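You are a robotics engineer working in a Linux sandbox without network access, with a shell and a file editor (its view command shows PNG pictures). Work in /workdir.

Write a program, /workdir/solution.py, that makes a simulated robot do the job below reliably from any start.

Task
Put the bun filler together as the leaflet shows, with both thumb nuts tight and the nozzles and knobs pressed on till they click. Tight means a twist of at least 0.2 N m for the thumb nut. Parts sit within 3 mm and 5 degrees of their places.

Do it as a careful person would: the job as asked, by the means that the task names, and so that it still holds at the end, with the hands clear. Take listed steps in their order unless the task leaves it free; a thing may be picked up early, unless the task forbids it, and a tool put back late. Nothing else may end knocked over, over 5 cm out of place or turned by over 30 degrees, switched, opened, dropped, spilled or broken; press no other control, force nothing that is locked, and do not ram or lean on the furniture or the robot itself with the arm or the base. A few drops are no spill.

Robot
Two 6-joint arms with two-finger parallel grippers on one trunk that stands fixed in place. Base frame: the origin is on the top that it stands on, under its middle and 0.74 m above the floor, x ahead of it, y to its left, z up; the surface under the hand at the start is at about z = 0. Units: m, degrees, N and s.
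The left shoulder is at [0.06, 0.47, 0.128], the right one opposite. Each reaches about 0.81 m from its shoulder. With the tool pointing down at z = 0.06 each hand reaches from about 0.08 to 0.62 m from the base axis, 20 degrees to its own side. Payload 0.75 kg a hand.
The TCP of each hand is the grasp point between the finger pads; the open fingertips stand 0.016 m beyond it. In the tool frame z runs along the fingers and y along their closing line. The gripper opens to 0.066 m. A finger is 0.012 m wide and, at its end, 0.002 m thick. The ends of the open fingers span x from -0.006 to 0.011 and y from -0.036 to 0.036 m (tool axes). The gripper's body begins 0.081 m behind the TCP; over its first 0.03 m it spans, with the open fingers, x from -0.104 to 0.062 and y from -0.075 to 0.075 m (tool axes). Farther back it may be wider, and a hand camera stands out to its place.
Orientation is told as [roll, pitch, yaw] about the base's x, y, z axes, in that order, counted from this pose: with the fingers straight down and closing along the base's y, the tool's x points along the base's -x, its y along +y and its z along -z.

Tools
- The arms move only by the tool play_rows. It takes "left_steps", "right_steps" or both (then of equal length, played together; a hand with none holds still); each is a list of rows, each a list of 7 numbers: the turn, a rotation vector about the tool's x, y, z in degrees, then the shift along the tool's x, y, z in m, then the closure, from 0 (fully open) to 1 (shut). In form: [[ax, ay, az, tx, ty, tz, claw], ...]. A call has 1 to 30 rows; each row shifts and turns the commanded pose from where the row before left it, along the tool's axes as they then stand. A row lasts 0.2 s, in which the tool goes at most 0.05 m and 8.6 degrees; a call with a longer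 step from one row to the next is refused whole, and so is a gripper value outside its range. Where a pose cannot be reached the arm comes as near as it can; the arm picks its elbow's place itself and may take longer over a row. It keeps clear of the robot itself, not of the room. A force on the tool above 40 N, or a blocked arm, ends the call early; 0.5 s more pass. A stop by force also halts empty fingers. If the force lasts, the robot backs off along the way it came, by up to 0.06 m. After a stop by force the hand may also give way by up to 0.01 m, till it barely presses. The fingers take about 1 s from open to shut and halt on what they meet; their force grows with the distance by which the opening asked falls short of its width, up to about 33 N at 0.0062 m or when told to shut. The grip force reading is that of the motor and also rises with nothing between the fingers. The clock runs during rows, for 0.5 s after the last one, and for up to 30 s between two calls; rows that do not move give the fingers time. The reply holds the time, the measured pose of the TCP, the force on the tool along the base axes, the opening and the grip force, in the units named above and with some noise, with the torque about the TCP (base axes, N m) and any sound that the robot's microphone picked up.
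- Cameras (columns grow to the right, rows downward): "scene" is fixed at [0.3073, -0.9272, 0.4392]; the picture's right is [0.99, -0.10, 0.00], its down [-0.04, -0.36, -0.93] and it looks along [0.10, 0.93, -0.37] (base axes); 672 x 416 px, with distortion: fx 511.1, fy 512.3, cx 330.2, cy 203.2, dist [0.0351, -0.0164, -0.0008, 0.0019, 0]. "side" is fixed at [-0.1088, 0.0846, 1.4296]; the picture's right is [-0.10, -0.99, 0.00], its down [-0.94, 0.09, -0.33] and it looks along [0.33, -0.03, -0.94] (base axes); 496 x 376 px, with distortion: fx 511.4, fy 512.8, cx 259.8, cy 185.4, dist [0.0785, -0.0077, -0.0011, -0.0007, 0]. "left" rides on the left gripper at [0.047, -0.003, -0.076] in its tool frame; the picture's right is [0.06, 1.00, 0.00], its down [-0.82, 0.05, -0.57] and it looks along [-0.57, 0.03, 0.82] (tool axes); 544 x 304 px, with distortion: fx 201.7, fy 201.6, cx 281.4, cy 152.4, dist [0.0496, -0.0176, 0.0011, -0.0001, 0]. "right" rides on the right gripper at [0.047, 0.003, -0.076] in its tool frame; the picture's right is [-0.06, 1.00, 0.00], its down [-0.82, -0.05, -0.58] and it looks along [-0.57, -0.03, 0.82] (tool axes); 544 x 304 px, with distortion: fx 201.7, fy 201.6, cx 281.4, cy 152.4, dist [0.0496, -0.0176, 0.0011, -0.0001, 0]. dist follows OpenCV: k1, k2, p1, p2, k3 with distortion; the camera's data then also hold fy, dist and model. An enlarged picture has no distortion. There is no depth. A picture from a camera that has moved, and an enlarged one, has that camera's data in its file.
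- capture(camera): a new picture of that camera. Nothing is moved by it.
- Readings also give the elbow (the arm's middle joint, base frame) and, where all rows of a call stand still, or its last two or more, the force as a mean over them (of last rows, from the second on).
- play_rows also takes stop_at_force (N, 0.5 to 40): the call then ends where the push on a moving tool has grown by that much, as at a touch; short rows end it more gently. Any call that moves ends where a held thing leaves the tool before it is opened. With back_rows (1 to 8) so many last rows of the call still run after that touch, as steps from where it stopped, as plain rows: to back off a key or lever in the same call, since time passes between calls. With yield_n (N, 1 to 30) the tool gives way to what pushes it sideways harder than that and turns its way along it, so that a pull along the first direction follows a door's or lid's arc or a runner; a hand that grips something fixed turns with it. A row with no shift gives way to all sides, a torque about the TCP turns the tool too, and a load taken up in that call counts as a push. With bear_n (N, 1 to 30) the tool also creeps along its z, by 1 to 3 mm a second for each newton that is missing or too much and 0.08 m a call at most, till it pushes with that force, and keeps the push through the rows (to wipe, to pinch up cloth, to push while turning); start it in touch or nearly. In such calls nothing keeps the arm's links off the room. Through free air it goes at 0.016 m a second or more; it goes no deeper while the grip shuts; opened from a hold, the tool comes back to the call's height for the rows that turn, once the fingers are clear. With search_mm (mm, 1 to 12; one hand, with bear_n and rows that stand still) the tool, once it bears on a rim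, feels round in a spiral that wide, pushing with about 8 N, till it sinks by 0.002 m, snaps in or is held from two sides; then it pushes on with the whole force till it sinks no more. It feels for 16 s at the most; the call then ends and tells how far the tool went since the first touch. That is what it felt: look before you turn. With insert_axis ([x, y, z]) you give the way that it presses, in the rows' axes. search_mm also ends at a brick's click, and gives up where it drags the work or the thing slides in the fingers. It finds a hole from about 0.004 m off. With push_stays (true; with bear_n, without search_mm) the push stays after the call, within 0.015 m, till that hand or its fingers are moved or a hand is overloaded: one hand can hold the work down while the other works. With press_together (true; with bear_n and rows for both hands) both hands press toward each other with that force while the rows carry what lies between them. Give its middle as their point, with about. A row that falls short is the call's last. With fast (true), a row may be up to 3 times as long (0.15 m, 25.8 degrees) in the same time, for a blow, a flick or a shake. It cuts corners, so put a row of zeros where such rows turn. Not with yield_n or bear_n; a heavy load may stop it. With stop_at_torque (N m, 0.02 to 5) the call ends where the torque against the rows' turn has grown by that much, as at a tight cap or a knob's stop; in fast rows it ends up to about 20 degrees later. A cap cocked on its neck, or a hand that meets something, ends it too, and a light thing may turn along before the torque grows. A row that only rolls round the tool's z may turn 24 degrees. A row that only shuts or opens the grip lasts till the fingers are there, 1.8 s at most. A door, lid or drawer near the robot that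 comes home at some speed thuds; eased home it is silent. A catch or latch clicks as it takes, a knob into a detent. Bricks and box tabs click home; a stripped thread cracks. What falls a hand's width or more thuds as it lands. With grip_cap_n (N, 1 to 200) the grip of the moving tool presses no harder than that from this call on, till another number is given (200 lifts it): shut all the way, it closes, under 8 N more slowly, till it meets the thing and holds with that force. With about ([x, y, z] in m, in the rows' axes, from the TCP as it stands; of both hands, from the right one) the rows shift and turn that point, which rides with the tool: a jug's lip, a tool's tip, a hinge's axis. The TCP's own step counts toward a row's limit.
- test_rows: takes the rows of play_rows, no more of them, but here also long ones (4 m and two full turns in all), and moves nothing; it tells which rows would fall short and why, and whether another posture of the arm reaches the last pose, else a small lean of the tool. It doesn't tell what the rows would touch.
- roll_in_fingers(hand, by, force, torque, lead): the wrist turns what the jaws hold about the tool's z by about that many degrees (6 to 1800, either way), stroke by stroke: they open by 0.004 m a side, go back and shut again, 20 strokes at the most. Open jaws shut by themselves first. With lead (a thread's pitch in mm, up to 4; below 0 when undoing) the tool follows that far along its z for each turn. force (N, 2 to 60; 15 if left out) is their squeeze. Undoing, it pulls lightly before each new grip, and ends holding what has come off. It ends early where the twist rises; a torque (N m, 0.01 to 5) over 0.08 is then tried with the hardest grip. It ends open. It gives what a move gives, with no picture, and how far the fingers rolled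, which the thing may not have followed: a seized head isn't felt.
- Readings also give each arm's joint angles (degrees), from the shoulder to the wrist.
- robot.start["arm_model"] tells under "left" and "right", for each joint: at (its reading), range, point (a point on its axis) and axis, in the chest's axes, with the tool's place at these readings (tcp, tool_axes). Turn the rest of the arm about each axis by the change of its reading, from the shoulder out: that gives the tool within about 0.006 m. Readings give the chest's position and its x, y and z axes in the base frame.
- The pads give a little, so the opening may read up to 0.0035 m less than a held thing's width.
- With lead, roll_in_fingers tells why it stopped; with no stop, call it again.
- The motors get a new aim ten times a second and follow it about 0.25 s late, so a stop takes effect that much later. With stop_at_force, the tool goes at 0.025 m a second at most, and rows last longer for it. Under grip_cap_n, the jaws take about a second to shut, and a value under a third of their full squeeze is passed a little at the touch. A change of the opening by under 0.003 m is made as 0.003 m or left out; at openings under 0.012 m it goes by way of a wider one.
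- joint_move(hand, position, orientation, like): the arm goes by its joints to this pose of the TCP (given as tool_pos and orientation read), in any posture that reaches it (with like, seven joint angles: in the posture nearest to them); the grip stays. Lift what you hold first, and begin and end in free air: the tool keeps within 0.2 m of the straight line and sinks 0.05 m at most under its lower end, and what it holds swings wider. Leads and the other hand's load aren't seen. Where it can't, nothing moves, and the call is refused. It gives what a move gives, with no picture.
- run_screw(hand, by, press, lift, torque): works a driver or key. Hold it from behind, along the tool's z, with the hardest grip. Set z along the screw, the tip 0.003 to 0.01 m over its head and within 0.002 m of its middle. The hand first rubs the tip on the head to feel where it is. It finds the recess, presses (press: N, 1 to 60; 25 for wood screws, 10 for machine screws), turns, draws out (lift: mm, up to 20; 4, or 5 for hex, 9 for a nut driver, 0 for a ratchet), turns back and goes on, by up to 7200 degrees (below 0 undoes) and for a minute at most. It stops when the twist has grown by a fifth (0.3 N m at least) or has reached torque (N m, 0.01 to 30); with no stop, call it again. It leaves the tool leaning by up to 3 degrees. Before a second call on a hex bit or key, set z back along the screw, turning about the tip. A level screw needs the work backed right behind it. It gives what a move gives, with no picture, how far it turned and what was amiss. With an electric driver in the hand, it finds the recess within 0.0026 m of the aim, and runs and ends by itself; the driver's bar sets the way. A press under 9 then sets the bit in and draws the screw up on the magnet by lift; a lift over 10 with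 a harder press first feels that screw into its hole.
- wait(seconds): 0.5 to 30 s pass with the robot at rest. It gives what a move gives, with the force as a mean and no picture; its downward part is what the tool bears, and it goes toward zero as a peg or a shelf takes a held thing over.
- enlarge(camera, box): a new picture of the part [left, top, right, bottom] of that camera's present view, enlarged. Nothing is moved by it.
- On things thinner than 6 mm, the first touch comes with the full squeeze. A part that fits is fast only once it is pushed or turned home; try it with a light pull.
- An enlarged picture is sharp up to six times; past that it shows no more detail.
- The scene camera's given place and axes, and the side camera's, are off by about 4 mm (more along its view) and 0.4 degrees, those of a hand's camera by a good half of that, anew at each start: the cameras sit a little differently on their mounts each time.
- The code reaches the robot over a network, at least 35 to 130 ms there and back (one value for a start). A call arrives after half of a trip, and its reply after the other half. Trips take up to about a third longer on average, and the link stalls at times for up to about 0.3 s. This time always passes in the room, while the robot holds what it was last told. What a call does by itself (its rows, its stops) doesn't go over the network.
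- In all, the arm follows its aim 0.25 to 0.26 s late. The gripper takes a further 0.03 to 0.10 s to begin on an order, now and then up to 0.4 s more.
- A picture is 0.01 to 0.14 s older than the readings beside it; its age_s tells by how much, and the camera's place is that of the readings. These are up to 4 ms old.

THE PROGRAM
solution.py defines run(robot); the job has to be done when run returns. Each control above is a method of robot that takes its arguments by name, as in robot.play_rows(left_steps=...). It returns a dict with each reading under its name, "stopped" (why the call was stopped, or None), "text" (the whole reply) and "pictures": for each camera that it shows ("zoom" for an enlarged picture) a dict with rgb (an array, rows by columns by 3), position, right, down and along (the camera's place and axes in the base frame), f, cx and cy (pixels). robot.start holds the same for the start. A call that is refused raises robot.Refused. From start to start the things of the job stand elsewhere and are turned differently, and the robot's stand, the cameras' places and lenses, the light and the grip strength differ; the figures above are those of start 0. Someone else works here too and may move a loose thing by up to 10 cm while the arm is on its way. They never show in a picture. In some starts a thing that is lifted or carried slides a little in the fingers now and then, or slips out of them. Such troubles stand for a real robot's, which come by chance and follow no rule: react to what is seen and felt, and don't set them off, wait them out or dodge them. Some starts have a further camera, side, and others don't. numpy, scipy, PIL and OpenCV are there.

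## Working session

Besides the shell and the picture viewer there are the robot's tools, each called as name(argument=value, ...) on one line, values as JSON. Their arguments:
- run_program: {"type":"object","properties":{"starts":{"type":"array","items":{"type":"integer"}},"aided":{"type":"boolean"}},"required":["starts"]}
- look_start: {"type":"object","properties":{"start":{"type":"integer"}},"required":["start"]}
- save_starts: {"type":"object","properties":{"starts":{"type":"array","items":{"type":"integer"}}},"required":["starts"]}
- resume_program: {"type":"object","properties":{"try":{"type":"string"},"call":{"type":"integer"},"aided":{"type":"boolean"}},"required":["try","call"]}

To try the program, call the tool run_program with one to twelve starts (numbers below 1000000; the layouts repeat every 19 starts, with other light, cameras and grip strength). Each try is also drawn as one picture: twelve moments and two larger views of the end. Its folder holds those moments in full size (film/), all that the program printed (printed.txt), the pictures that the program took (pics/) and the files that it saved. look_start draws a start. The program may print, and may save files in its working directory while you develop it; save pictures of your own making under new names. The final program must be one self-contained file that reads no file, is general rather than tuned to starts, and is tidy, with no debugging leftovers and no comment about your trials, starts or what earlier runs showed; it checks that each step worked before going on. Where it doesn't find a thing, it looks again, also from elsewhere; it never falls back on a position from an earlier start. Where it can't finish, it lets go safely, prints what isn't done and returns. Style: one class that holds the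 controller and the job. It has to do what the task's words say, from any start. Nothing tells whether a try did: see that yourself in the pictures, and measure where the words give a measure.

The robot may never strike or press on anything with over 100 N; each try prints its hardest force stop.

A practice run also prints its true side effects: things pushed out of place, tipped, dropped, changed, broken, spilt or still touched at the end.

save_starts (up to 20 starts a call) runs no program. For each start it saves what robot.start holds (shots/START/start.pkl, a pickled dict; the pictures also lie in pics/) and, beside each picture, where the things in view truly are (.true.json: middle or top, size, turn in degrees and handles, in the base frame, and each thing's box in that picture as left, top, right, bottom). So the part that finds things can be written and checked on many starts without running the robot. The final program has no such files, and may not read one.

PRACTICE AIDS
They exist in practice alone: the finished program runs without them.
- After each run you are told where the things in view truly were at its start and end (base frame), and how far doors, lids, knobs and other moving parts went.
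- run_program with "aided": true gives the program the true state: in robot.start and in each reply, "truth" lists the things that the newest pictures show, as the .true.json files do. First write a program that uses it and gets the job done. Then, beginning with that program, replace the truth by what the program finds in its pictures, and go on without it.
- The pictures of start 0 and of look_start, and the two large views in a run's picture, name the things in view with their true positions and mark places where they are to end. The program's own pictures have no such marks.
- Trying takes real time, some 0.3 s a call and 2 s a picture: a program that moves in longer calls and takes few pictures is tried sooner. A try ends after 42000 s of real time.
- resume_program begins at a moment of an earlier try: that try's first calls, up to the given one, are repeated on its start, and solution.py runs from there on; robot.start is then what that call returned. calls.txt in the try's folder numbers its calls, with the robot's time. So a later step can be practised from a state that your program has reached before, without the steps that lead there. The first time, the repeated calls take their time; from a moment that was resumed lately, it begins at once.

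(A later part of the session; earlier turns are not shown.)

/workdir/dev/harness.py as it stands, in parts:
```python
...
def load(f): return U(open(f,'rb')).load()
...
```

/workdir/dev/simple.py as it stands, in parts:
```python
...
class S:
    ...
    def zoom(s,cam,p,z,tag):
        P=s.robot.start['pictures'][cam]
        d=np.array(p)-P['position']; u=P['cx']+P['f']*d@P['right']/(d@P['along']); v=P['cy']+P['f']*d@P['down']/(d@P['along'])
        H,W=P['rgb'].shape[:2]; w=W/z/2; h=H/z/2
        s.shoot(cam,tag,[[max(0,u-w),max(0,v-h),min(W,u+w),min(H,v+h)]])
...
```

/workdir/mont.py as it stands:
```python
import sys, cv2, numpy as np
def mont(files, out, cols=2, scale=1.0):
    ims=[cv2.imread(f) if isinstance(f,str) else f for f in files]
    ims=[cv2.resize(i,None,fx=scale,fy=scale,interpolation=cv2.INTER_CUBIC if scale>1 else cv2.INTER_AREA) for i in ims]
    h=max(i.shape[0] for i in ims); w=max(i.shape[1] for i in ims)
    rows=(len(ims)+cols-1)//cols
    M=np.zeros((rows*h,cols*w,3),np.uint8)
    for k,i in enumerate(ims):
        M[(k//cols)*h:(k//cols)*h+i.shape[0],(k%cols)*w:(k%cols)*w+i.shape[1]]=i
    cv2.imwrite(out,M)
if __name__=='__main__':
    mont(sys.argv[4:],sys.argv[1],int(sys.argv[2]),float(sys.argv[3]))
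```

```bash
cd /workdir; cat src/c_vision.py; cat dev/harness.py; cat dev/traced_solution.py; cat sm lg tx
```

```text
# ---------------------------------------------------------------- seeing
#
# A view is a camera's pose, its tiles (enlarged pictures) and the bodies, as (shapes, pose),
# that may stand in its way.

HUES = {"red": (1, 0.25), "yellow": (44, 0.25), "green": (145, 0.1), "blue": (220, 0.25)}


def tile_of(picture, white):
    rgb = cv2.GaussianBlur((picture["rgb"] / white).astype(np.float32), (0, 0), 0.7)
    gain = 1 / (32 * (cv2.blur(rgb.mean(2), (25, 25))[..., None] + 30))
    gx, gy = (cv2.Scharr(rgb, cv2.CV_32F, *order) * gain for order in ((1, 0), (0, 1)))
    return Record(rgb=rgb, gx=gx, gy=gy, f=float(picture["f"]), size=np.array(rgb.shape[1::-1]),
                  centre=np.array([picture["cx"], picture["cy"]]) - 0.5,
                  noise=1.5 * float(np.median(np.abs(gx[::3, ::3]))), maps={})


def white_of(picture):
    """The colour cast of a camera that sees mostly grey things."""
    rgb = picture["rgb"].reshape(-1, 3)[::7] + 1.0
    rgb = rgb[rgb.sum(1) > np.median(rgb.sum(1))]
    return np.median(rgb / rgb.mean(1, keepdims=True), 0)


def camera_pose(picture):
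    u, _, v = np.linalg.svd(np.c_[picture["right"], picture["down"], picture["along"]])
    return pose(u @ v, picture["position"])


def pixels(tile, points):
    """Where points, given in the camera's frame, fall in the tile, and whether they do."""
    uv = points[..., :2] / np.maximum(points[..., 2:], 1e-3) * tile.f + tile.centre
    return uv, ((uv > 2) & (uv < tile.size - 3)).all(-1) & (points[..., Z] > 0.02)


def in_sight(eye, points, bodies):
    free = np.ones(len(points), bool)
    for shapes, T in bodies:
        back = inverse(T)
        local_eye, local = moved(back, eye[None])[0], moved(back, points)
        for shape in shapes:
            free[free] = ~shape.hides(local_eye, local[free])
    return free


def outline(view, shapes, T, bodies=()):
    """Points, tangents and weights, in the body's frame, of the edges that the view shows."""
    eye = (inverse(T) @ view.pose)[:3, 3]
    points, tangents, normals, weights = map(np.concatenate, zip(*(shape.edges(eye) for shape in shapes)))
    keep = weights > 0
    lifted = points[keep] + 0.15 * MM * normals[keep] + 0.3 * MM * unit(eye - points[keep])
    keep[keep] = in_sight(view.pose[:3, 3], moved(T, lifted), [*view.bodies, (shapes, T), *bodies])
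    return points[keep], tangents[keep], weights[keep]


def edge_map(tile, slack):
    """For eight directions, how well an edge of that direction shows within slack pixels."""
    if slack not in tile.maps:
        xx, yy, xy = (cv2.GaussianBlur(a.sum(2), (0, 0), 0.8)
                      for a in (tile.gx * tile.gx, tile.gy * tile.gy, tile.gx * tile.gy))
        c, s = xx - yy, 2 * xy
        power = np.hypot(c, s) + 1e-12
        strength = power / (power + 6 * np.median(power[::3, ::3]))
        disc = cv2.getStructuringElement(cv2.MORPH_ELLIPSE, (2 * slack + 1,) * 2)
        layers = []
        for angle in np.arange(8, dtype=np.float32) * np.float32(np.pi / 4):
            agreeing = strength * np.maximum((c * np.cos(angle) + s * np.sin(angle)) / power, 0) ** 2
            layers.append(cv2.GaussianBlur(cv2.dilate(agreeing, disc), (0, 0), 0.5 + slack / 2))
        tile.maps[slack] = np.array(layers) - 0.6 * np.roll(layers, 4, 0)
    return tile.maps[slack]


def match(view, tile, slack, poses, edges, most=120):
    """How well an outline agrees with the picture at each of many poses."""
    points, tangents, weights = (a[::len(a) // most + 1].astype(np.float32) for a in edges)
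    relative = (inverse(view.pose) @ poses).astype(np.float32)
    points, tangents = moved(relative, points), tangents @ np.swapaxes(relative[:, :3, :3], 1, 2)
    uv, inside = pixels(tile, points)
    along = tangents[..., :2] * points[..., 2:] - points[..., :2] * tangents[..., 2:]
    layer = np.round(np.arctan2(along[..., X], -along[..., Y]) * 8 / np.pi).astype(int) % 8
    uv = np.where(inside[..., None], uv + 0.5, 0).astype(int)
    scores = np.where(inside, edge_map(tile, slack)[layer, uv[..., Y], uv[..., X]], 0.1)
    return scores @ weights / (weights.sum() + 1e-9)


def probe(view, tile, T, edges, reach):
    """The picture's edges that cross each outline point's normal within reach pixels."""
    points, tangents, weights = edges
    relative = inverse(view.pose) @ T
    seen = moved(relative, points)
    uv, keep = pixels(tile, seen)
    along = pixels(tile, moved(relative, points + 1e-4 * tangents))[0] - uv
    keep &= length(along) * seen[:, Z] > 0.2e-4 * tile.f
    if not keep.any():
        return None
    uv, along = uv[keep], unit(along[keep])
    across = np.c_[-along[:, Y], along[:, X]]
    steps = np.arange(-reach - 1, reach + 2)
    rakes = [((uv + side * along)[:, None] + steps[:, None] * across[:, None]).astype(np.float32)
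             for side in (-1.3, 0, 1.3)]
    gx, gy = (sum(cv2.remap(g, rake, None, cv2.INTER_LINEAR) for rake in rakes) / 5.2 for g in (tile.gx, tile.gy))
    slope, skew = (length(gx * d[:, X, None, None] + gy * d[:, Y, None, None]) for d in (across, along))
    left, middle, right = slope[:, :-2], slope[:, 1:-1], slope[:, 2:]
    power = np.maximum(middle - 1.3 * skew[:, 1:-1] - 0.8 * tile.noise, 0) ** 2
    trust = ((middle > left) & (middle >= right)) * power / (power + (2 * tile.noise + 0.002) ** 2)
    trust *= 0.7 + 0.3 * middle / (middle.max(1, keepdims=True) + 1e-9)
    offset = steps[1:-1] + (0.5 * (right - left) / np.maximum(2 * middle - left - right, 1e-9)).clip(-1, 1)
    best = np.argsort(-trust, 1)[:, :4]
    return Record(view=view, tile=tile, points=points[keep], weights=weights[keep], across=across,
                  found=(uv * across).sum(1)[:, None] + np.take_along_axis(offset, best, 1),
                  trust=np.take_along_axis(trust, best, 1))


def fit(view, shapes, guess, spread, bodies=(), start=None, reaches=(8, 4, 3)):
    """Fits a body, expected at guess with covariance spread, to the view's edges.

    Returns its pose, the information that the picture gave, the share of its outline that was
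    found (quality) and how much outline there was to look for (extent).
    """
    T, prior = guess if start is None else start, np.linalg.inv(spread)
    for reach in reaches:
        edges = outline(view, shapes, T, bodies)
        probes = [p for tile in view.tiles for p in [probe(view, tile, T, edges, reach)] if p]
        if not probes:
            return Record(pose=guess, information=np.zeros((6, 6)), quality=0, extent=0, probes=[])
        for blur in np.geomspace(reach / 2, max(reach / 5, 0.7), 6):
            relative = inverse(view.pose) @ T
            information, pull = np.zeros((6, 6)), np.zeros(6)
            for p in probes:
                seen = moved(relative, p.points)
                miss = p.found - (pixels(p.tile, seen)[0] * p.across).sum(1)[:, None]
                share = p.trust * np.exp(-0.5 * (miss / blur) ** 2)
                p.hit, total = share.max(1), share.sum(1)
                weight = p.weights * total / (total + 0.25) / (2 * blur) ** 2
                depth = np.maximum(seen[:, 2:], 0.02)
                rate = np.c_[p.across, -(p.across * seen[:, :2] / depth).sum(1)] * p.tile.f / depth
                rate = rate @ relative[:3, :3]
                rate = np.c_[rate, np.cross(p.points, rate)]
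                information += rate.T @ (rate * weight[:, None])
                pull += rate.T @ (weight * (share * miss).sum(1) / (total + 1e-12))
            T = T @ twist(np.linalg.solve(information + prior, pull - prior @ untwist(inverse(guess) @ T)))
    extent = sum(p.weights.sum() for p in probes)
    return Record(pose=T, information=information, extent=extent, probes=probes,
                  quality=sum(p.weights @ p.hit for p in probes) / (extent + 4))


def seek(view, shapes, guess, spread, bodies=(), slacks=(5, 2)):
    """Like fit, for a body that may be many pixels from where it is expected."""
    random, root = np.random.default_rng(0), np.linalg.cholesky(spread)
    tile, starts = view.tiles[0], [guess]
    for number, slack in enumerate(slacks):
        kept = []
        for start in starts:
            edges = outline(view, shapes, start, bodies)
            trials = start @ twist(random.normal(size=(1500 // len(starts), 6)) @ root.T * 0.3 ** number)
            kept += list(trials[np.argsort(-match(view, tile, slack, trials, edges))[:4 // len(starts)]])
        starts = kept
    fits = [fit(view, shapes, guess, spread, bodies, start) for start in [guess] + starts]
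    return max(fits, key=lambda found: found.quality)


def sweep(view, shapes, stances, spots, slack):
    """For each stance, the score and the pose of its best match on one of the spots."""
    found = []
    for stance in stances:
        edges = outline(Record(pose=view.pose, bodies=[]), shapes, pose(place=spots.mean(0)) @ stance)
        trials = pose(place=spots) @ stance
        scores = match(view, view.tiles[0], slack, trials, edges, 70)
        found.append((scores.max(), trials[scores.argmax()]))
    return sorted(found, key=lambda option: -option[0])


def tint(tile, colour):
    """Where the tile shows that colour."""
    if colour not in tile.maps:
        hue, saturation, value = cv2.split(cv2.cvtColor(tile.rgb, cv2.COLOR_RGB2HSV))
        if colour in HUES:
            wanted, least = HUES[colour]
            shown = (np.abs((hue - wanted + 180) % 360 - 180) < 21) & (saturation > least) & (value > 12)
        elif colour == "black":
            shown = (saturation < 0.4) & (value < 0.8 * np.percentile(value, 70))
        else:
            shown = saturation < 0.2
        tile.maps[colour] = shown.astype(np.float32)
    return tile.maps[colour]


def sample(view, tile, image, points):
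    """The image's values where it shows the points, and whether it does."""
    uv, inside = pixels(tile, moved(inverse(view.pose), points))
    uv = np.where(inside[:, None], uv + 0.5, 0).astype(int)
    return image[uv[:, Y], uv[:, X]] * inside, inside


def colour_share(view, kind, T, bodies=()):
    """How much of what can be seen of a part at T has its colour."""
    eye, points = view.pose[:3, 3], moved(T, kind.skin)
    points = points[in_sight(eye, points + 0.5 * MM * unit(eye - points), [*view.bodies, (kind.shapes, T), *bodies])]
    shown, inside = sample(view, view.tiles[-1], tint(view.tiles[-1], kind.colour), points)
    return shown.sum() / max(inside.sum(), 1)


def middle_of(kind, T):
    return (T @ lift(kind.height / 2))[:3, 3]


def on_filler(kind, T):
    return moved(T, kind.skin)[:, Z].min() > 0.02


def guesses(view, kind, spots, bodies):
    """Poses, with their scores, at which a wide view may show a part of that kind resting on a spot."""
    tile, found = view.tiles[0], []
    busy = cv2.blur((length(np.dstack([tile.gx, tile.gy])) > 6 * tile.noise + 0.02).astype(np.float32), (15, 15))
    promise = np.minimum(busy / 0.1, cv2.blur(tint(tile, kind.colour), (7, 7)) / 0.4)
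    for number, stance in enumerate(kind.stances):
        middles = spots + middle_of(kind, stance)
        likely = sample(view, tile, promise, middles)[0] >= 1
        likely[likely] = in_sight(view.pose[:3, 3], middles[likely], bodies)
        turns = np.arange(0, 180, 6) if not kind.turned else np.arange(0, 360, 15) if stance[Z, Z] ** 2 < 0.9 else [0]
        patches = np.floor(spots[likely, :2] / 0.05) @ (1, 1000)
        for patch in np.unique(patches):
            score, T = sweep(view, kind.shapes, spin(Z, np.array(turns) * DEG) @ stance,
                             spots[likely][patches == patch], 1)[0]
            found.append(Record(kind=kind, pose=T, score=score, stance=number, middle=middle_of(kind, T)))
    return found


def table_doubt(kind, T, millimetres):
    """Covariance of a part that rests about so many mm from T; on the filler it may lean."""
    round_from_above = kind.turned and abs(T[Z, Z]) > 0.9
    level, lean = inverse(T) @ pose(place=middle_of(kind, T)), 3 if on_filler(kind, T) else 0.5
    return doubt((millimetres, millimetres, 1.5), (lean, lean, 0.05 if round_from_above else millimetres), level)


def at_rest(kind, T):
    """The resting pose nearest to T that has the part's grip in the same place."""
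    stance = kind.stances[np.abs(kind.stances[:, Z, Z] - T[Z, Z]).argmin()]
    if not kind.turned:
        stance = spin(Z, heading(T)) @ stance
    elif abs(stance[Z, Z]) < 0.9:
        stance = spin(Z, np.arctan2(T[Y, Z], T[X, Z])) @ stance
    return pose(stance[:3, :3], (T @ lift(kind.grip))[:3, 3]) @ lift(-kind.grip)
"""Practice harness: logging, overlays, checkpoints."""
import sys,os,pickle,time,copy,traceback
import core
from dbg import *
class Tap:
    def __init__(s,robot): s._r=robot; s.n=0; s.start=robot.start; s.Refused=robot.Refused; s.t=robot.start.get('time_s',0); s.f=open('log.txt','a',buffering=1); s.texts=open('texts.txt','a',buffering=1); s.truth=robot.start.get('truth')
    def __getattr__(s,k):
        fn=getattr(s._r,k)
        def call(**a):
            r=fn(**a); s.n+=1; s.t=r.get('time_s',s.t); s.truth=r.get('truth') or s.truth
            if k!='enlarge':
                s.texts.write(f'--- {s.n} {k} {({x:(y if not x.endswith("steps") else len(y)) for x,y in a.items()})}\n{r["text"]}\n')
                if r['stopped']: s.log('STOP',r['stopped'][:110])
                x=[l for l in r['text'].split('\n') if l and not l.startswith(('left','right','chest','time','stop'))]
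                if x: s.log('TEXT',x,[k for k in r if 'sound' in k or 'heard' in k])
            return r
        return call
    def log(s,*a): s.f.write(f'[{s.n} {s.t:.0f}s] '+' '.join(f'{x:.2f}' if isinstance(x,float) else str(x) for x in a)+'\n')
class P(pickle.Pickler):
    def persistent_id(s,o):
        if isinstance(o,Record) and getattr(o,'name',None) in KINDS and KINDS[o.name] is o: return o.name
class U(pickle.Unpickler):
    def persistent_load(s,n): return KINDS[n]
def dump(o,f): P(open(f,'wb')).dump(o)
def load(f): return U(open(f,'rb')).load()
def checkpoint(job,name):
    st={k:v for k,v in vars(job).items() if k not in(('robot',) if name=='search' else ('robot','views')) and not callable(v)}
    dump(dict(st=st,n=job.robot.n,pics=job.robot.start['pictures'],t=job.robot.t),f'ck_{name}.pkl'); job.robot.log('checkpoint',name)
def restore(cls,tap,path,back=0):
    d=load(path); job=cls.__new__(cls); vars(job).update(oriented=True,seat_empty=True,mishaps=[]); vars(job).update(d['st']); job.robot=tap; job.reply=d['st'].get('reply',tap.start); tap.start=dict(tap.start,pictures=d['pics']); tap.n=d['n']-back; return job
def snap(job,name,im):
    os.makedirs('dbg',exist_ok=True); cv2.imwrite(f'dbg/{job.robot.n:04d}_{name}.jpg',im,[cv2.IMWRITE_JPEG_QUALITY,88])
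def slim(view):
    return Record(camera=view.camera,pose=view.pose,fingers=[T for _,T in view.bodies],pics=[t.pic for t in view.tiles])
def fat(v):
    return Record(camera=v.camera,pose=v.pose,bodies=[([FINGER],T) for T in v.fingers],tiles=[_tile_of(dict(p,rgb=cv2.imread(p['rgb'])[:,:,::-1]) if isinstance(p['rgb'],str) else p) for p in v.pics])
_tile=core.tile_of
def _tile_of(p,w=None):
    w=p['white'] if w is None else w; t=_tile(p,w); t.pic=dict(p,white=w); return t
core.tile_of=_tile_of
import functools,inspect
class Traced(BunFillerAssembler):
    """Logs what the job does."""
    snaps=True
    def log(s,*a): s.robot.log(*a)
    def trace(s):
        s.__dict__.setdefault('moves',[]); s.__dict__.setdefault('views',[]); f0=core.__dict__.setdefault('_fit0',core.fit); s0=core.__dict__.setdefault('_seek0',core.seek); depth=[0]
        def note(f,guess,tag,view,shapes,a,k):
            fr=sys._getframe(2); who=fr.f_code.co_name
            if who=='examine': who=fr.f_back.f_code.co_name
            if who not in SNAP: return
            s.log('    ',who,tag,f'q{f.quality:.2f} e{f.extent:.0f}',show(inverse(guess)@f.pose).round(1))
            if s.snaps and f.probes: snap(s,who+'_'+tag,overlay(f))
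        def fit(view,shapes,guess,*a,**k):
            f=f0(view,shapes,guess,*a,**k)
            if not depth[0]: note(f,guess,'fit',view,shapes,a,k)
            return f
        def seek(view,shapes,guess,*a,**k):
            depth[0]+=1
            try: f=s0(view,shapes,guess,*a,**k)
            finally: depth[0]-=1
            note(f,guess,'seek',view,shapes,a,k); return f
        core.fit,core.seek=fit,seek
        def pr(*a):
            s.log('PRINT',*a); print(*a)
        core.print=pr
    def drive(s,hand,path,speed=1.0,free=True,**o):
        a=s.arms[hand]; r=dict(h=hand,q0=s.joints(hand),goal=np.array(path[-1]),d0=a.direction.copy(),drift=a.drift.copy(),droop=a.droop[1],free=free,t0=s.robot.t,tip=s.tip(hand),held=a.held.kind.name if a.held else None,off=a.offset.copy())
        ok=super().drive(hand,path,speed,free,**o)
        r.update(q=s.joints(hand),d=a.direction.copy(),cmd=a.command.copy(),t=s.robot.t,ok=ok); s.moves.append(r); return ok
    def where(s,hand,seat): return (show(inverse(seat)@s.held_pose(hand))[:3].round(1) if s.arms[hand].held else None),'F',s.reply[hand+'_force']
    def settle(s,hand,target,*a,**k):
        n=s.robot.n; ok=super().settle(hand,target,*a,**k); s.log('   settle',ok,s.robot.n-n,((s.tool(hand)-target)[:3]@np.r_[s.tip(hand),1]/MM).round(1)); return ok
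    def sink(s,hand,seat,*a,**k):
        s._seat=seat; ok=super().sink(hand,seat,*a,**k); s.log('  SINK',ok,*s.where(hand,seat)); return ok
    def stir(s,hand,*a,**k):
        s.log('   stir from',*s.where(hand,s._seat)); return super().stir(hand,*a,**k)
    def bear(s,hand,target,force):
        super().bear(hand,target,force); s.log('   bear',force,((s.tool(hand)-target)[:3]@np.r_[s.tip(hand),1]/MM).round(1),*s.where(hand,s._seat),s.opening(hand)/MM)
    def press(s,hand,target,force):
        s._pt=target; s._pl=[]
        try: super().press(hand,target,force)
        finally: s._pt=None
        s.log('  PRESS',force,s.clicked,' '.join(s._pl))
    def follow(s,hand,postures,push=0,**o):
        ok=super().follow(hand,postures,push,**o)
        if getattr(s,'_pt',None) is not None: s._pl.append('%.0f:%.1f,%.1f,%.1f/%.0f'%(push,*(s.miss(hand,s._pt)/MM),s.reply[hand+'_force'][2]))
        return ok
    def insert(s,hand,step):
        if step.finish!='set': checkpoint(s,'pre%d'%[x is step for x in STEPS].index(True))
        return super().insert(hand,step)
    def plan(s,thing,step):
        t=time.process_time(); m=super().plan(thing,step); tl=lambda T:int(round(np.arctan2(-T[2,0],-T[2,2])/DEG))
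        s.log('PLAN',thing.kind.name,(thing.pose[:3,3]/MM).round(),None if m is None else f'{m.hand} {tl(m.take)}/{tl(m.put)} cost {m.cost:.1f} to {"seat" if m.place is None else (m.place[:3,3]/MM).round()}',f'{time.process_time()-t:.0f}s'); return m
    def measure_hold(s,hand,view=None):
        super().measure_hold(hand,view); a=s.arms[hand]
        s.log('   hold',(a.hold@lift(a.held.kind.grip))[:3,3].round(4)/MM,'axis',(np.arcsin(a.hold[:2,2])/DEG).round(1),'w',s.opening(hand)/MM)
    def spot(s,view):
        s.views.append(dict(view=slim(view),known=list(s.things),close=[],base=s.base,leaflet=s.leaflet)); t=time.process_time(); n=len(s.things); super().spot(view)
        s.log('SPOT',view.camera,(view.pose[:3,3]/MM).round(),f'{time.process_time()-t:.0f}s',len(s.views[-1]['close']),'looks',[x.kind.name for x in s.things[n:]])
        snap(s,'wide',view.tiles[0].pic['rgb'][:,:,::-1])
    def identify(s,camera,rivals):
        s._ex=[]; rivals=list(rivals); n=len(s.things); ex=s.examine
        def examine(view,kind,T,*a):
            f=ex(view,kind,T,*a); s._ex.append((view,kind,T,f)); return f
        s.examine=examine
        try: super().identify(camera,rivals)
        finally: del s.examine
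        ok=len(s.things)>n
        s.views[-1]['close'].append(dict(view=slim(s._ex[0][0]),rivals=rivals,ok=ok,res=[(k.name,T,f.quality,f.extent,f.pose) for v,k,T,f in s._ex]))
        v,k,T,f=max(s._ex,key=lambda e:e[3].quality); s._ex=None
        if f.probes:
            im=overlay(f); cv2.putText(im,f'{ok} {k.name} {T[2,2]:.1f} q{f.quality:.2f} s{max(g.score for g in rivals):.2f}',(5,25),0,.8,(0,255,255),2); snap(s,'id',im)
    def placement(s,hand,thing,step):
        e=super().placement(hand,thing,step); s.log('PLACED',thing.kind.name,show(e).round(1),'clicked',s.clicked,s.truth(s.base@step.seat@lift(thing.kind.height/2))); return e
    def truth(s,T):
        try:
            tr=s.robot.truth
            if not tr: return ''
            if isinstance(tr,dict): tr=tr['things']
            b=min(tr,key=lambda t:length(np.array(t['centre'])-T[:3,3]))
            return f"truth {b['name']} {((np.array(b['centre'])-T[:3,3])/MM).round()} tilt {b.get('tilt')}" if length(np.array(b['centre'])-T[:3,3])<.03 else ''
        except Exception as e: return repr(e)+str(s.robot.truth)[:200]
    def rolling_grasp(s,*a):
        t=time.process_time(); h,T,st=r=super().rolling_grasp(*a); s._home=T
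        s.log('STROKES',h+'%.0f'%(2*st/DEG),'tilt%.0f,%.0f/e%.0f'%(T[2,0]/DEG,T[2,1]/DEG,joints_for(h,T)[2]/DEG),'%.0fs'%(time.process_time()-t)); return r
    def wrist_torque(s,hand):
        t=super().wrist_torque(hand); q=s.joints(hand)[5]
        if s.opening(hand)<.031: s._w=t,q,(((s.tool(hand)-s._home)@lift(.012))[:3,3]/MM).round(1)
        else:
            s._k+=1
            if s._k%6==1 or t-s._w[0]>.1: s.log('   turn',s._k,s._w[2],'twist',float(t-s._w[0]),'windup',float((q-s._w[1])/DEG))
        return t
    def tighten(s,*a):
        s._k=0; ok=super().tighten(*a); s.log('SCREWED',ok,s._k); return ok
    def pick_up(s,m):
        s.log('PICK',m.thing.kind.name,m.hand,(m.thing.pose[:3,3]/MM).round(),'cost',float(m.cost),'slant',float(m.take[2,1]/DEG),'lean',float(np.arctan2(-m.take[2,0],-m.take[2,2])/DEG)); super().pick_up(m)
    def set_aside(s,h):
        super().set_aside(h); s.log('ASIDE',(s.arms[h].move.place[:3,3]/MM).round())
    def search(s,*a,**k):
        super().search(*a,**k); s.log('MISSING',[k.name for k in s.missing()])
    def carry_out(s,step):
        i=[x is step for x in STEPS].index(True); s.log('STEP',i,step.kind.name); s._seat=s.base@step.seat; super().carry_out(step); checkpoint(s,i)
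    def go(s,first=None,last=len(STEPS)):
        s.trace()
        try:
            if first is None:
                if not s.persist(s.get_bearings): return
                s.log('base',show(s.base),'leaflet',None if s.leaflet is None else show(s.leaflet)); checkpoint(s,'bearings')
            if first in (None,'search'):
                if not s.persist(s.search): return
                for t in s.things: s.log('  thing',t.kind.name,(middle_of(t.kind,t.pose)/MM).round(),t.pose[:3,2].round(2),s.truth(t.pose@lift(t.kind.height/2)))
                s.log('leaflet',show(s.leaflet)); checkpoint(s,'search'); first='room'
            if first=='room':
                s.persist(s.make_room); checkpoint(s,'room'); first=0
            for i in range(first,last):
                if not s.persist(s.carry_out,STEPS[i]): s.log('FAILED',i); print('FAILED',i); break
            else: s.log('DONE',last)
            s.persist(s.park)
        except Exception: s.log(traceback.format_exc()); print(traceback.format_exc())
        checkpoint(s,'end')
def again(robot,run,name,first,last=len(STEPS),cls=Traced):
    import glob
    restore(cls,Tap(robot),glob.glob(f'/workdir/runs/{run}*/ck_{name}.pkl')[0]).go(first,last)
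SNAP=('locate','measure_hold','measure_seat','measure_filler','placement')
import sys; sys.path.insert(0,'/workdir/dev')
from harness import *
def run(robot): Traced(Tap(robot)).go()
#!/bin/bash
# sm RUN START : compact summary of a traced run
./lg $1 $2 | awk '
/STEP/{t=$2; sub(/\]/,"",t); printf "\n%s %s %s:", t, $4, $5}
/PLAN/{p=$0; sub(/.*\] /,"",p); sub(/ [0-9]+s$/,"",p)}
/ locate /{if(lp!=p){x=p; sub(/ cost/,"",x); sub(/ to seat/,"",x); printf " <%s>", x; lp=p}}
/SINK False/{printf " stuck%s", $7}
/ bear /{b++}
/PRESS/{printf " press(%s,%s)", $4, $5}
/settle False/{printf " ~"}
/STROKES/{printf " strokes%s%s",$4,$5}
/SCREWED/{printf " screwed(%s,%s)", $4, $5}
/STOP/{ if ($0 ~ /torque/) printf " T"; else {x=$0; sub(/.*\): /,"",x); printf " STOP[%s]", substr(x,1,40)}}
/heard/{x=$0; sub(/.*heard: /,"",x); sub(/'"'"'.*/,"",x); printf " *%s*", x}
/PLACED/{x=$0; sub(/.*PLACED [a-z ]*/,"",x); sub(/clicked (True|False)/,"",x); sub(/truth [a-z ]*/,"",x); printf " =%s", x}
/PRINT/{x=$0; sub(/.*PRINT /,"",x); printf " !!%s", x}
/MISSING/{printf " %s %s", $2, substr($0,index($0,"MISSING"))}
/ base /{print}
/DONE|FAILED|Error/{printf "\n%s", $0}
END{print ""}'
#!/bin/bash
# lg RUN [START]
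d=$(ls -d /workdir/runs/$1_start${2:-*} | head -1); cat $d/log.txt | tr -s ' ' | sed 's/\[ /[/g; s/ \]/]/g'
#!/bin/bash
# tx RUN START FROM TO HAND : compact readings
d=$(ls -d /workdir/runs/$1_start$2 | head -1)
awk -v a=$3 -v b=$4 -v h=$5 '/^--- /{n=$2; p=(n>=a&&n<=b); if(p){s=$0; sub(/play_rows /,"",s); gsub(/['"'"'{}]|_steps/,"",s); printf "\n%s",s}; next} p&&$0~"^"h"_(tool_pos|force|torque|gripper_width|gripper_force|joint angles)"{s=$0; sub(/^[a-z]*_/,"",s); sub(/^[a-z_ ]*: /,"",s); gsub(/ /,"",s); printf " %s",s} p&&/^stopped|^heard|out of reach/{printf " !%s",substr($0,1,70)} END{print ""}' $d/texts.txt
```

```bash
cd /workdir; cp solution.py dev/probe_body.py; cp dev/core.py solution.py; cat dev/t59.py; echo ------; cat dev/t60.py; echo -----; cat dev/t61.py; cat dev/ed.py; cat dev/t45.py; cat dev/t38.py; cat dev/t32.py
```

```text
from t57 import *
from scipy.optimize import least_squares
S=SHOULDER['right']*(1,1,0); T=np.array([T for m,T,w in B if not m])
def box(p,hx,hy,h):
    o=np.abs(p)-(hx,hy,h); return length(np.maximum(o,0))+np.minimum(o.max(-1),0)
def res(x,T=T,parts=False):
    a,b,c,r,hx,hy,h,px,py,ph,r2,d=x
    p=(moved(T,np.linspace((c,0,a),(c,0,b),9)*MM)-S)/MM
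    g=np.array([box(p,hx,hy,h).min(1)-r,box(p,px,py,ph).min(1)-r,length(p-(0,0,128)).min(1)-r2])
    return g if parts else g.min(0)
best=None
for a,b in ((-40,-45),(-40,-120),(-20,-80)):
  for r in (60,90):
    f=least_squares(res,[a,b,0,r,155-r,155-r,160-r,200-r,200-r,70-r+20,80,0],loss='soft_l1',f_scale=1); print(f.cost.round(),f.x.round(),np.percentile(res(f.x),[0,2,10,50,90,98,100]).round(1),np.bincount(res(f.x,parts=True).argmin(0)))
    if best is None or f.cost<best.cost: best=f
e=res(best.x)
for i in np.argsort(-e)[:12]: print(e[i].round(),((T[i,:3,3]-S)/MM).round(),T[i,:3,2].round(2),(joints_for('right',T[i])/DEG).round())
Tm=np.array([T for m,T,w in B if m]); p=moved(Tm,np.array([[best.x[2],0,best.x[0]]])*MM)[:,0]/MM
o=np.argsort(p[:,2]); print(np.c_[length(p[:,:2]),p[:,2],np.arctan2(p[:,1],p[:,0])/DEG][o][::8].round().tolist())
------
from t57 import *
from scipy.optimize import least_squares
S=SHOULDER['right']*(1,1,0); T=np.array([T for m,T,w in B if not m]); pts=hand_points(.033)
def box(p,hx,hy,h):
    o=np.abs(p)-(hx,hy,h); return length(np.maximum(o,0))+np.minimum(o.max(-1),0)
P=(moved(T,pts)-S)/MM
def A(x):
    return np.array([box(P,*x[:3]).min(1),box(P,*x[3:6]).min(1)]).min(0)-x[6]
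for x0 in ([60,60,100,100,100,20,20],[70,70,60,40,40,150,30]):
    f=least_squares(A,x0,loss='soft_l1'); print('A',f.cost.round(),f.x.round(),np.percentile(A(f.x),[0,2,10,50,90,98,100]).round(1))
rng=np.random.default_rng(0)
def Bm(x,parts=False):
    s=x[6:].reshape(-1,4); c=np.vstack([s[:,:3],s[:,:3]*(1,-1,1)]); r=np.r_[s[:,3],s[:,3]]
    p=(moved(T,c*MM)-S)/MM; g=np.minimum(box(p,*x[:3]),box(p,*x[3:6]))-r
    return g if parts else g.min(1)
for k in range(8):
    x0=np.r_[70,70,80,100,100,20,(np.array([[0,20,0,30],[0,40,-50,45],[0,50,-90,45],[-60,0,-100,45],[45,0,-80,40]])+rng.normal(size=(5,4))*8).ravel()]
    f=least_squares(Bm,x0,loss='soft_l1',max_nfev=150); print('B',f.cost.round(),f.x[:6].round(),f.x[6:].reshape(-1,4).round().tolist(),np.percentile(Bm(f.x),[0,2,10,50,90,98,100]).round(1),np.bincount(Bm(f.x,True).argmin(1)%5))
-----
from t57 import *
from scipy.optimize import least_squares
S=SHOULDER['right']*(1,1,0); T=[]; dep=[]
for mast,Ts,tx in D:
    m=re.search(r"\(row (\d+): ([^;]*); short by ([\d.]+) m and ([\d.]+)",tx)
    if m and not mast and int(m[1])>2 and 'meet' in m[2]: T.append(Ts[int(m[1])-2]); dep.append(float(m[3])/MM)
T=np.array(T); dep=np.array(dep)
def box(p,hx,hy,h):
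    o=np.abs(p)-(hx,hy,h); return length(np.maximum(o,0))+np.minimum(o.max(-1),0)
def cyl(p,r,h):
    o=np.stack([length(p[...,:2])-r,p[...,2]-h],-1); return length(np.maximum(o,0))+np.minimum(o.max(-1),0)
pts=hand_points(.033); P=(moved(T,pts)-S)/MM; nf=2*len(FINGER.skin)
def show(n,F,x0):
    f=least_squares(lambda x:F(x).min(0)+dep,x0,loss='soft_l1',max_nfev=200); print(n,f.cost.round(),f.x.round().tolist(),np.percentile(f.fun,[0,2,10,50,90,98,100]).round(1),np.bincount(F(f.x).argmin(0)),flush=True); return f
def cap(a,b,n=7): return (moved(T,np.linspace(a,b,n)*MM)-S)/MM
if __name__=='__main__':
    show('mine/box',lambda x:np.array([box(P,*x[:3]).min(1)-x[3]]),[100,100,80,10])
    show('mine/2box',lambda x:np.array([box(P,*x[:3]).min(1),box(P,*x[4:7]).min(1)])-x[3],[100,100,30,10,70,70,120])
    show('mine/cyl2',lambda x:np.array([cyl(P,*x[:2]).min(1),cyl(P,*x[2:4]).min(1)])-x[4],[110,30,70,120,10])
    show('fing/body',lambda x:np.array([box(P[:,:nf],*x[:3]).min(1)-x[3],box(P[:,nf:],*x[:3]).min(1)-x[4]]),[100,100,80,10,10])
    show('caps',lambda x:np.array([box(cap((0,-x[3],x[4]),(0,x[3],x[4])),*x[:3]).min(1)-x[5],box(cap((0,0,x[6]),(0,0,-200)),*x[:3]).min(1)-x[7],box(cap((x[8],0,x[9]),(0,0,x[9])),*x[:3]).min(1)-x[10]]),[100,100,80,40,-80,30,0,30,-80,-100,30])
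    def V(x):
        c=np.concatenate([cap((0,s*x[3],x[4]),(0,s*x[5],x[6])) for s in (1,-1)],1)
        return np.array([box(c,*x[:3]).min(1)-x[7],box(cap((x[8],0,x[9]),(x[10],0,x[11])),*x[:3]).min(1)-x[12]])
    show('V',V,[100,100,80,20,0,30,-70,30,-80,-100,50,-80,30])
    show('V',V,[70,70,60,20,0,30,-70,60,-80,-100,50,-80,60])
def sub(p,a,b,n=1):
    p='/workdir/src/'+[f for f in __import__('os').listdir('/workdir/src') if f.startswith(p+'_')][0] if len(p)==1 else p
    s=open(p).read(); assert s.count(a)>=1,(p,a); assert n!=1 or s.count(a)==1,(p,a,s.count(a)); open(p,'w').write(s.replace(a,b))
from t38 import *
for n in map(int,sys.argv[1:]):
  for dx in (None,.150):
    s=full(n); out=[]
    if dx:
        if n not in (13,16,17,8): continue
        s.leaflet=shift(s.base[0,3]+dx-s.leaflet[0,3],0,0)@s.leaflet
    t=time.process_time()
    def pick(m): out.append(f'ROOM {m.thing.kind.name} {m.hand[0]} c{m.cost:.0f} sl{m.take[2,1]/DEG:.0f}'); s.arms={m.hand:Record(move=m)}
    def put(m): m.thing.pose=m.place; out.append(f'->{(m.place[:2,3]/MM).round()}')
    s.pick_up=pick; s.put_down=put; s.make_room(); out.append('%.0fs'%(time.process_time()-t))
    for i,step in enumerate(STEPS):
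        loose=[t for t in s.things if t.kind is step.kind and t.state=='loose']; t=time.process_time()
        ms=[m for t in loose for m in [s.plan(t,step)] if m]; t=time.process_time()-t
        if ms:
            m=min(ms,key=lambda m:m.cost); off=(inverse(m.thing.pose)@m.take@GRIP)[0,3]; m.thing.state='seated'; m.thing.pose=step.seat
            out.append(f'{i}:{m.cost:.0f}{"" if m.place is None else "*"}'+(f'/sl{m.take[2,1]/DEG:.0f}' if abs(m.take[2,1])>.1 else '')+('/off' if abs(off)>.01 and not step.kind.turned else '')+(f'({t:.0f}s)' if t>8 else ''))
        else:
            if loose: out.append(f'{i}:NONE'); s.things=[t for t in s.things if t is not loose[0]]
            s.things.append(Record(kind=step.kind,state='seated',pose=step.seat))
    print(n,dx,' '.join(out),flush=True)
from t32 import *
NAME={'pump barrel':'barrel','hopper lid':'lid'}
def full(n):
    s=world(n,0); S={}
    for f in glob.glob(f'/workdir/shots/{n}/pics/*.true.json'):
        for t in json.load(open(f))['things']: S[(t['name'],tuple(t['centre']))]=t
    for (name,c),t in S.items():
        k=KINDS.get(NAME.get(name,name))
        if k is None: continue
        st=k.stances[np.abs(k.stances[:,2,2]-np.cos(t['tilt']*DEG)).argmin()]
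        s.things.append(Record(kind=k,state='loose',pose=shift(c[0],c[1],0)@spin(Z,t['yaw']*DEG if (not k.turned or t['tilt']) else 0)@st))
    corners=[moved(T,sh.box) for shapes,T in s.bodies() if shapes is not STANDS for sh in shapes]; s.area=ConvexHull(np.vstack(corners)[:,:2])
    return s
if __name__=='__main__':
  for n in map(int,sys.argv[1:]):
    s=full(n); out=[]; N=len(s.things)
    for th in list(s.things):
        pts=moved(th.pose,th.kind.skin[::len(th.kind.skin)//60+1]); g=s.gaps(pts,[th])
        if g.min()<4*MM: out.append(f'[{th.kind.name} gap {g.min()/MM:.0f}/{np.percentile(g,15)/MM:.0f}]')
    for i,step in enumerate(STEPS):
        loose=[t for t in s.things if t.kind is step.kind and t.state=='loose']
        ms=[m for t in loose for m in [s.plan(t,step)] if m]
        if ms:
            m=min(ms,key=lambda m:m.cost); m.thing.state='seated'; m.thing.pose=step.seat
            out.append(f'{i}:{m.cost:.0f}{"" if m.place is None else "*"}')
        else:
            out.append(f'{i}:{"NONE" if loose else "-"}')
            if loose: s.things=[t for t in s.things if t is not loose[0]]
            s.things.append(Record(kind=step.kind,state='seated',pose=step.seat))
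    print(n,N,' '.join(out),flush=True)
from harness import *
import json,glob
def world(n,upto):
    s=BunFillerAssembler.__new__(BunFillerAssembler); s.area=None; s.leaflet=None; s.mishaps=[]
    for f in glob.glob(f'/workdir/shots/{n}/pics/*.true.json'):
        for t in json.load(open(f))['things']:
            if t['name']=='filler base': th=t
    s.base=shift(th['centre'][0]+.004,th['centre'][1],0)@spin(Z,th['yaw']*DEG); s.leaflet=pickle.load(open('/workdir/dev/leaflets.pkl','rb'))[n]
    s.things=[Record(kind=st.kind,pose=st.seat,state='seated') for st in STEPS[:upto]]; return s
if __name__=='__main__':
  for n in range(19):
    out=[]
    for i in map(int,sys.argv[1:]):
        s=world(n,i); step=STEPS[i]; site=s.seat_site(step); th=Record(kind=step.kind); o=[]
        for h in np.flatnonzero(np.isfinite(site.costs.min(1).ravel())):
            c,T=s.best_grasp(th,site,h)
            if T is not None: o.append((c,h,T))
        o.sort(key=lambda x:x[0])
        for c,h,T in o[:2]:
            hand=HANDS[h//72]; q=joints_for(hand,T); r=np.array(s.stroke_range(hand,T@GRIP@inverse(ROLLING_GRIP),.0346))/DEG if step.finish=='screw' else ''
            out.append(f'{i}:{hand[0]} c{c:.1f} lean{(h%72)*5-175} e{q[2]/DEG:.0f} {r}')
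    print(n,' | '.join(out))
```

```bash
cd /workdir; cat runs/048_start23/printed.txt; ls runs/048_start23 runs/048_start23/film; ls runs/048_start23/pics | wc -l; head -5 runs/048_start23/calls.txt
```

```text
Setback: the thumb nut is not between the fingers
Setback: no thumb nut is to be seen
Setback: no thumb nut is to be seen
Setback: no thumb nut is to be seen
Setback: no thumb nut is to be seen
Setback: no thumb nut is to be seen
The bun filler is put together.
runs/048_start23:
calls.txt
film
film.png
pics
printed.txt
solution.py

runs/048_start23/film:
00_0s.png
01_61s.png
02_150s.png
03_243s.png
04_468s.png
05_715s.png
06_979s.png
07_1208s.png
08_1655s.png
09_2037s.png
10_2637s.png
11_2843s.png
1030
1 0.8 s play_rows
2 1.0 s enlarge
3 1.2 s enlarge
4 2.2 s play_rows
5 2.3 s enlarge
```

```bash
cd /workdir; ls runs/048_start23/pics | sed -n '1,10p;400,410p'; cat runs/048_start23/pics/$(ls runs/048_start23/pics | grep json | sed -n 100p); python mont.py v/a.png 2 1 runs/048_start23/film/04_468s.png runs/048_start23/film/05_715s.png runs/048_start23/film/07_1208s.png runs/048_start23/film/09_2037s.png; python -c "
from PIL import Image; print(Image.open('runs/048_start23/film/05_715s.png').size)"
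```

```text
000_left.json
000_left.png
000_right.json
000_right.png
000_scene.json
000_scene.png
000_side.json
000_side.png
002_zoom.json
002_zoom.png
1332_zoom.png
1338_zoom.json
1338_zoom.png
1341_zoom.json
1341_zoom.png
1345_zoom.json
1345_zoom.png
1347_zoom.json
1347_zoom.png
1348_zoom.json
1348_zoom.png
{"position": [0.2285, 0.1173, 0.2996], "right": [-0.1184, 0.9929, 0.0081], "down": [0.9399, 0.1094, 0.3236], "along": [0.3204, 0.0459, -0.9462], "f": 205.4, "cx": 282.4, "cy": 154.8, "age_s": 0.053}(640, 400)
```

View /workdir/v/a.png

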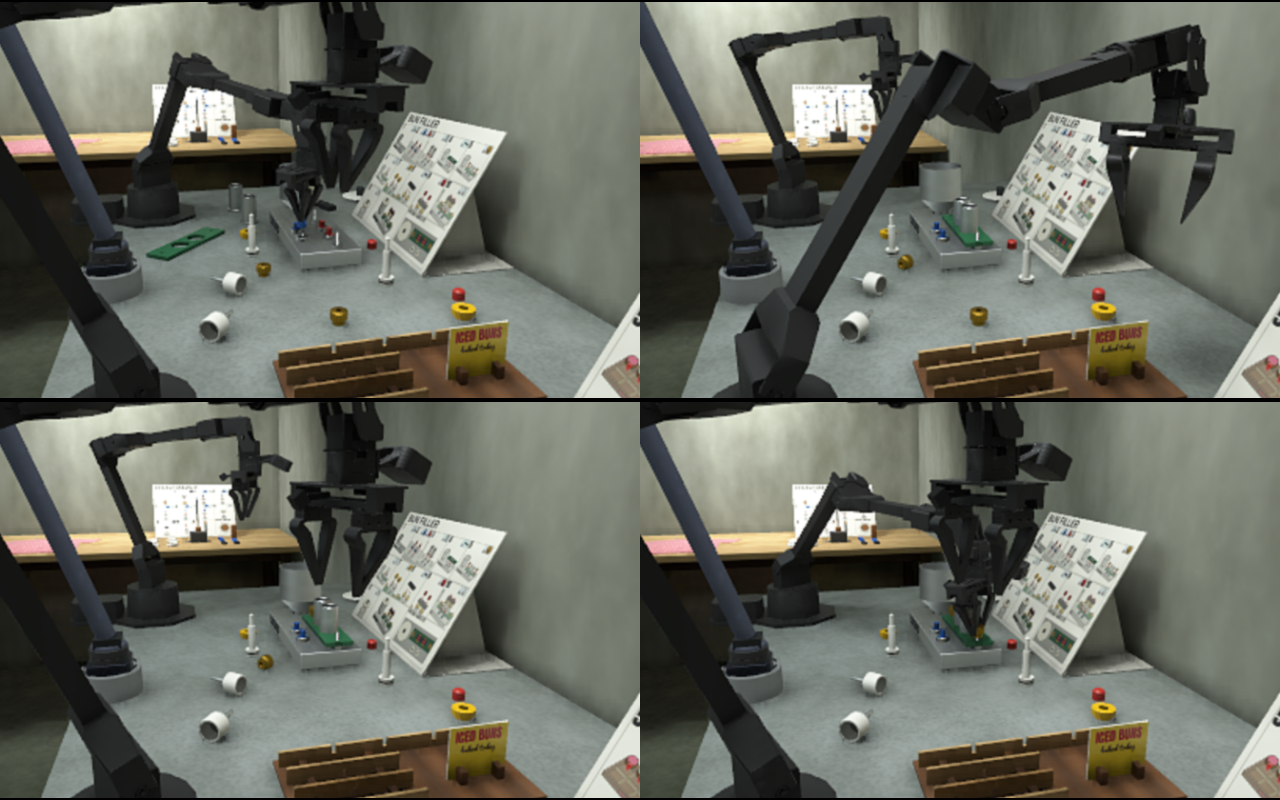

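```bash
cd /workdir; cat > dev/t62.py <<'E'
import json,glob,numpy as np,sys,re
run=sys.argv[1]; P=np.array(eval(sys.argv[2])); t0,t1=map(float,sys.argv[3:5])
T={int(l.split()[0]):float(l.split()[1]) for l in open(f'runs/{run}/calls.txt')}
for f in sorted(glob.glob(f'runs/{run}/pics/*zoom.json'),key=lambda f:int(re.findall(r'(\d+)_zoom',f)[0])):
    n=int(re.findall(r'(\d+)_zoom',f)[0]); j=json.load(open(f))
    if not t0<T.get(n,0)<t1: continue
    d=P-j['position']; z=d@j['along']; u=d@j['right']/z*j['f']+j['cx']; v=d@j['down']/z*j['f']+j['cy']
    if 0<u<544 and 0<v<400: print(n,T[n],round(j['f']),round(u),round(v),round(z,2))
E
python dev/t62.py 048_start23 "(.25,.0,.013)" 600 1800 | head -90; cat shots/4/pics/000_side.true.json | python -c "
import json,sys
for t in json.load(sys.stdin)['things']: print(t['name'],t['centre'],t['size'])"
```

```text
399 610.7 205 83 16 0.17
414 633.6 208 488 212 0.2
417 639.7 208 521 254 0.17
424 655.8 208 501 240 0.19
426 657.3 205 145 143 0.25
427 657.8 208 117 142 0.25
445 686.3 205 249 135 0.4
446 686.4 244 275 157 0.4
449 692.3 261 224 99 0.14
452 694.1 222 233 104 0.11
462 704.7 205 296 195 0.33
463 707.6 555 378 143 0.33
467 713.9 205 281 164 0.31
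468 714.1 570 368 201 0.31
472 718.4 205 214 195 0.33
473 721.6 585 193 138 0.33
477 727.0 205 243 186 0.33
480 730.5 205 507 245 0.35
493 745.0 205 180 87 0.27
512 774.8 205 381 168 0.31
523 794.8 205 345 248 0.37
524 798.4 589 207 210 0.37
528 801.9 205 464 235 0.35
548 834.4 205 109 236 0.36
551 838.1 205 543 181 0.31
555 843.2 205 108 96 0.29
556 844.2 567 301 251 0.29
567 857.6 208 97 65 0.1
575 867.9 269 318 200 0.18
577 870.0 242 318 216 0.16
581 875.0 226 314 195 0.17
596 893.3 292 13 292 0.26
598 896.1 253 27 274 0.23
840 1204.8 205 297 83 0.27
841 1208.0 530 191 94 0.27
849 1222.1 205 163 190 0.32
853 1227.0 205 275 257 0.37
854 1232.3 613 341 163 0.37
858 1235.1 205 262 253 0.36
859 1240.1 588 184 190 0.36
884 1276.6 205 404 225 0.35
888 1283.8 205 385 222 0.35
896 1301.5 205 225 290 0.4
897 1302.3 613 195 262 0.4
910 1327.7 205 334 199 0.33
911 1327.8 599 260 84 0.33
919 1342.8 205 382 143 0.3
920 1346.5 562 330 58 0.3
924 1353.2 205 274 263 0.37
925 1356.4 590 184 200 0.37
929 1362.3 205 496 80 0.26
930 1366.0 555 378 40 0.26
949 1397.0 205 385 182 0.32
957 1406.9 205 467 72 0.27
958 1408.2 511 302 171 0.27
962 1415.1 205 433 143 0.34
973 1429.1 205 257 254 0.38
974 1433.4 618 340 152 0.38
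982 1445.3 205 344 82 0.27
983 1446.2 526 279 102 0.27
987 1451.5 205 432 287 0.38
995 1461.5 205 189 192 0.32
996 1465.0 565 202 116 0.32
1002 1476.1 205 299 101 0.28
1003 1476.2 551 197 90 0.28
1011 1489.9 205 177 199 0.33
1012 1493.2 554 203 153 0.33
1016 1499.0 205 264 258 0.39
1017 1499.2 637 343 160 0.39
1033 1528.9 205 231 252 0.36
1034 1533.3 589 188 180 0.36
1045 1546.7 205 436 150 0.35
1060 1574.7 205 393 177 0.31
1064 1582.5 205 48 79 0.26
1079 1610.4 205 345 109 0.28
1080 1611.2 581 290 95 0.28
1086 1620.7 205 373 235 0.35
1087 1625.2 630 365 91 0.35
1091 1633.2 205 191 90 0.27
1095 1639.5 205 388 168 0.31
1102 1651.0 205 28 137 0.3
1110 1664.3 205 181 230 0.35
1111 1664.5 585 184 151 0.35
1117 1673.7 205 364 60 0.26
1118 1677.0 485 265 105 0.26
1123 1687.2 205 404 260 0.36
1124 1687.3 610 386 171 0.36
1127 1692.4 205 289 68 0.27
1128 1695.9 410 291 130 0.27
1137 1712.7 205 470 240 0.35
filler base [0.398, 0.17, 0.076] [0.33, 0.125, 0.151]
inlet valve [0.138, 0.036, 0.011] [0.02, 0.02, 0.022]
outlet valve [0.252, -0.135, 0.011] [0.02, 0.02, 0.022]
pump barrel [0.27, 0.474, 0.035] [0.046, 0.046, 0.07]
piston [0.472, -0.088, 0.044] [0.028, 0.028, 0.088]
rod guide [0.54, -0.238, 0.008] [0.037, 0.037, 0.016]
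inlet valve [0.339, -0.119, 0.011] [0.02, 0.02, 0.022]
outlet valve [0.429, -0.118, 0.011] [0.02, 0.02, 0.022]
pump barrel [0.288, 0.351, 0.035] [0.046, 0.046, 0.07]
piston [0.261, 0.12, 0.044] [0.028, 0.028, 0.088]
rod guide [0.268, 0.235, 0.008] [0.037, 0.037, 0.016]
clamp plate [0.135, 0.221, 0.005] [0.2, 0.056, 0.009]
push bar [0.503, 0.449, 0.007] [0.1, 0.026, 0.014]
hopper lid [0.636, 0.505, 0.018] [0.104, 0.104, 0.036]
thumb nut [0.344, -0.21, 0.011] [0.028, 0.028, 0.022]
nozzle [0.19, -0.045, 0.018] [0.036, 0.036, 0.068]
```

```bash
cd /workdir; p=runs/048_start23/pics; python mont.py v/a.png 3 1 $p/452_zoom.png $p/462_zoom.png $p/463_zoom.png $p/468_zoom.png $p/473_zoom.png $p/524_zoom.png $p/841_zoom.png $p/854_zoom.png $p/1003_zoom.png $p/1118_zoom.png $p/1124_zoom.png $p/1128_zoom.png
```

```text
(no output)
```

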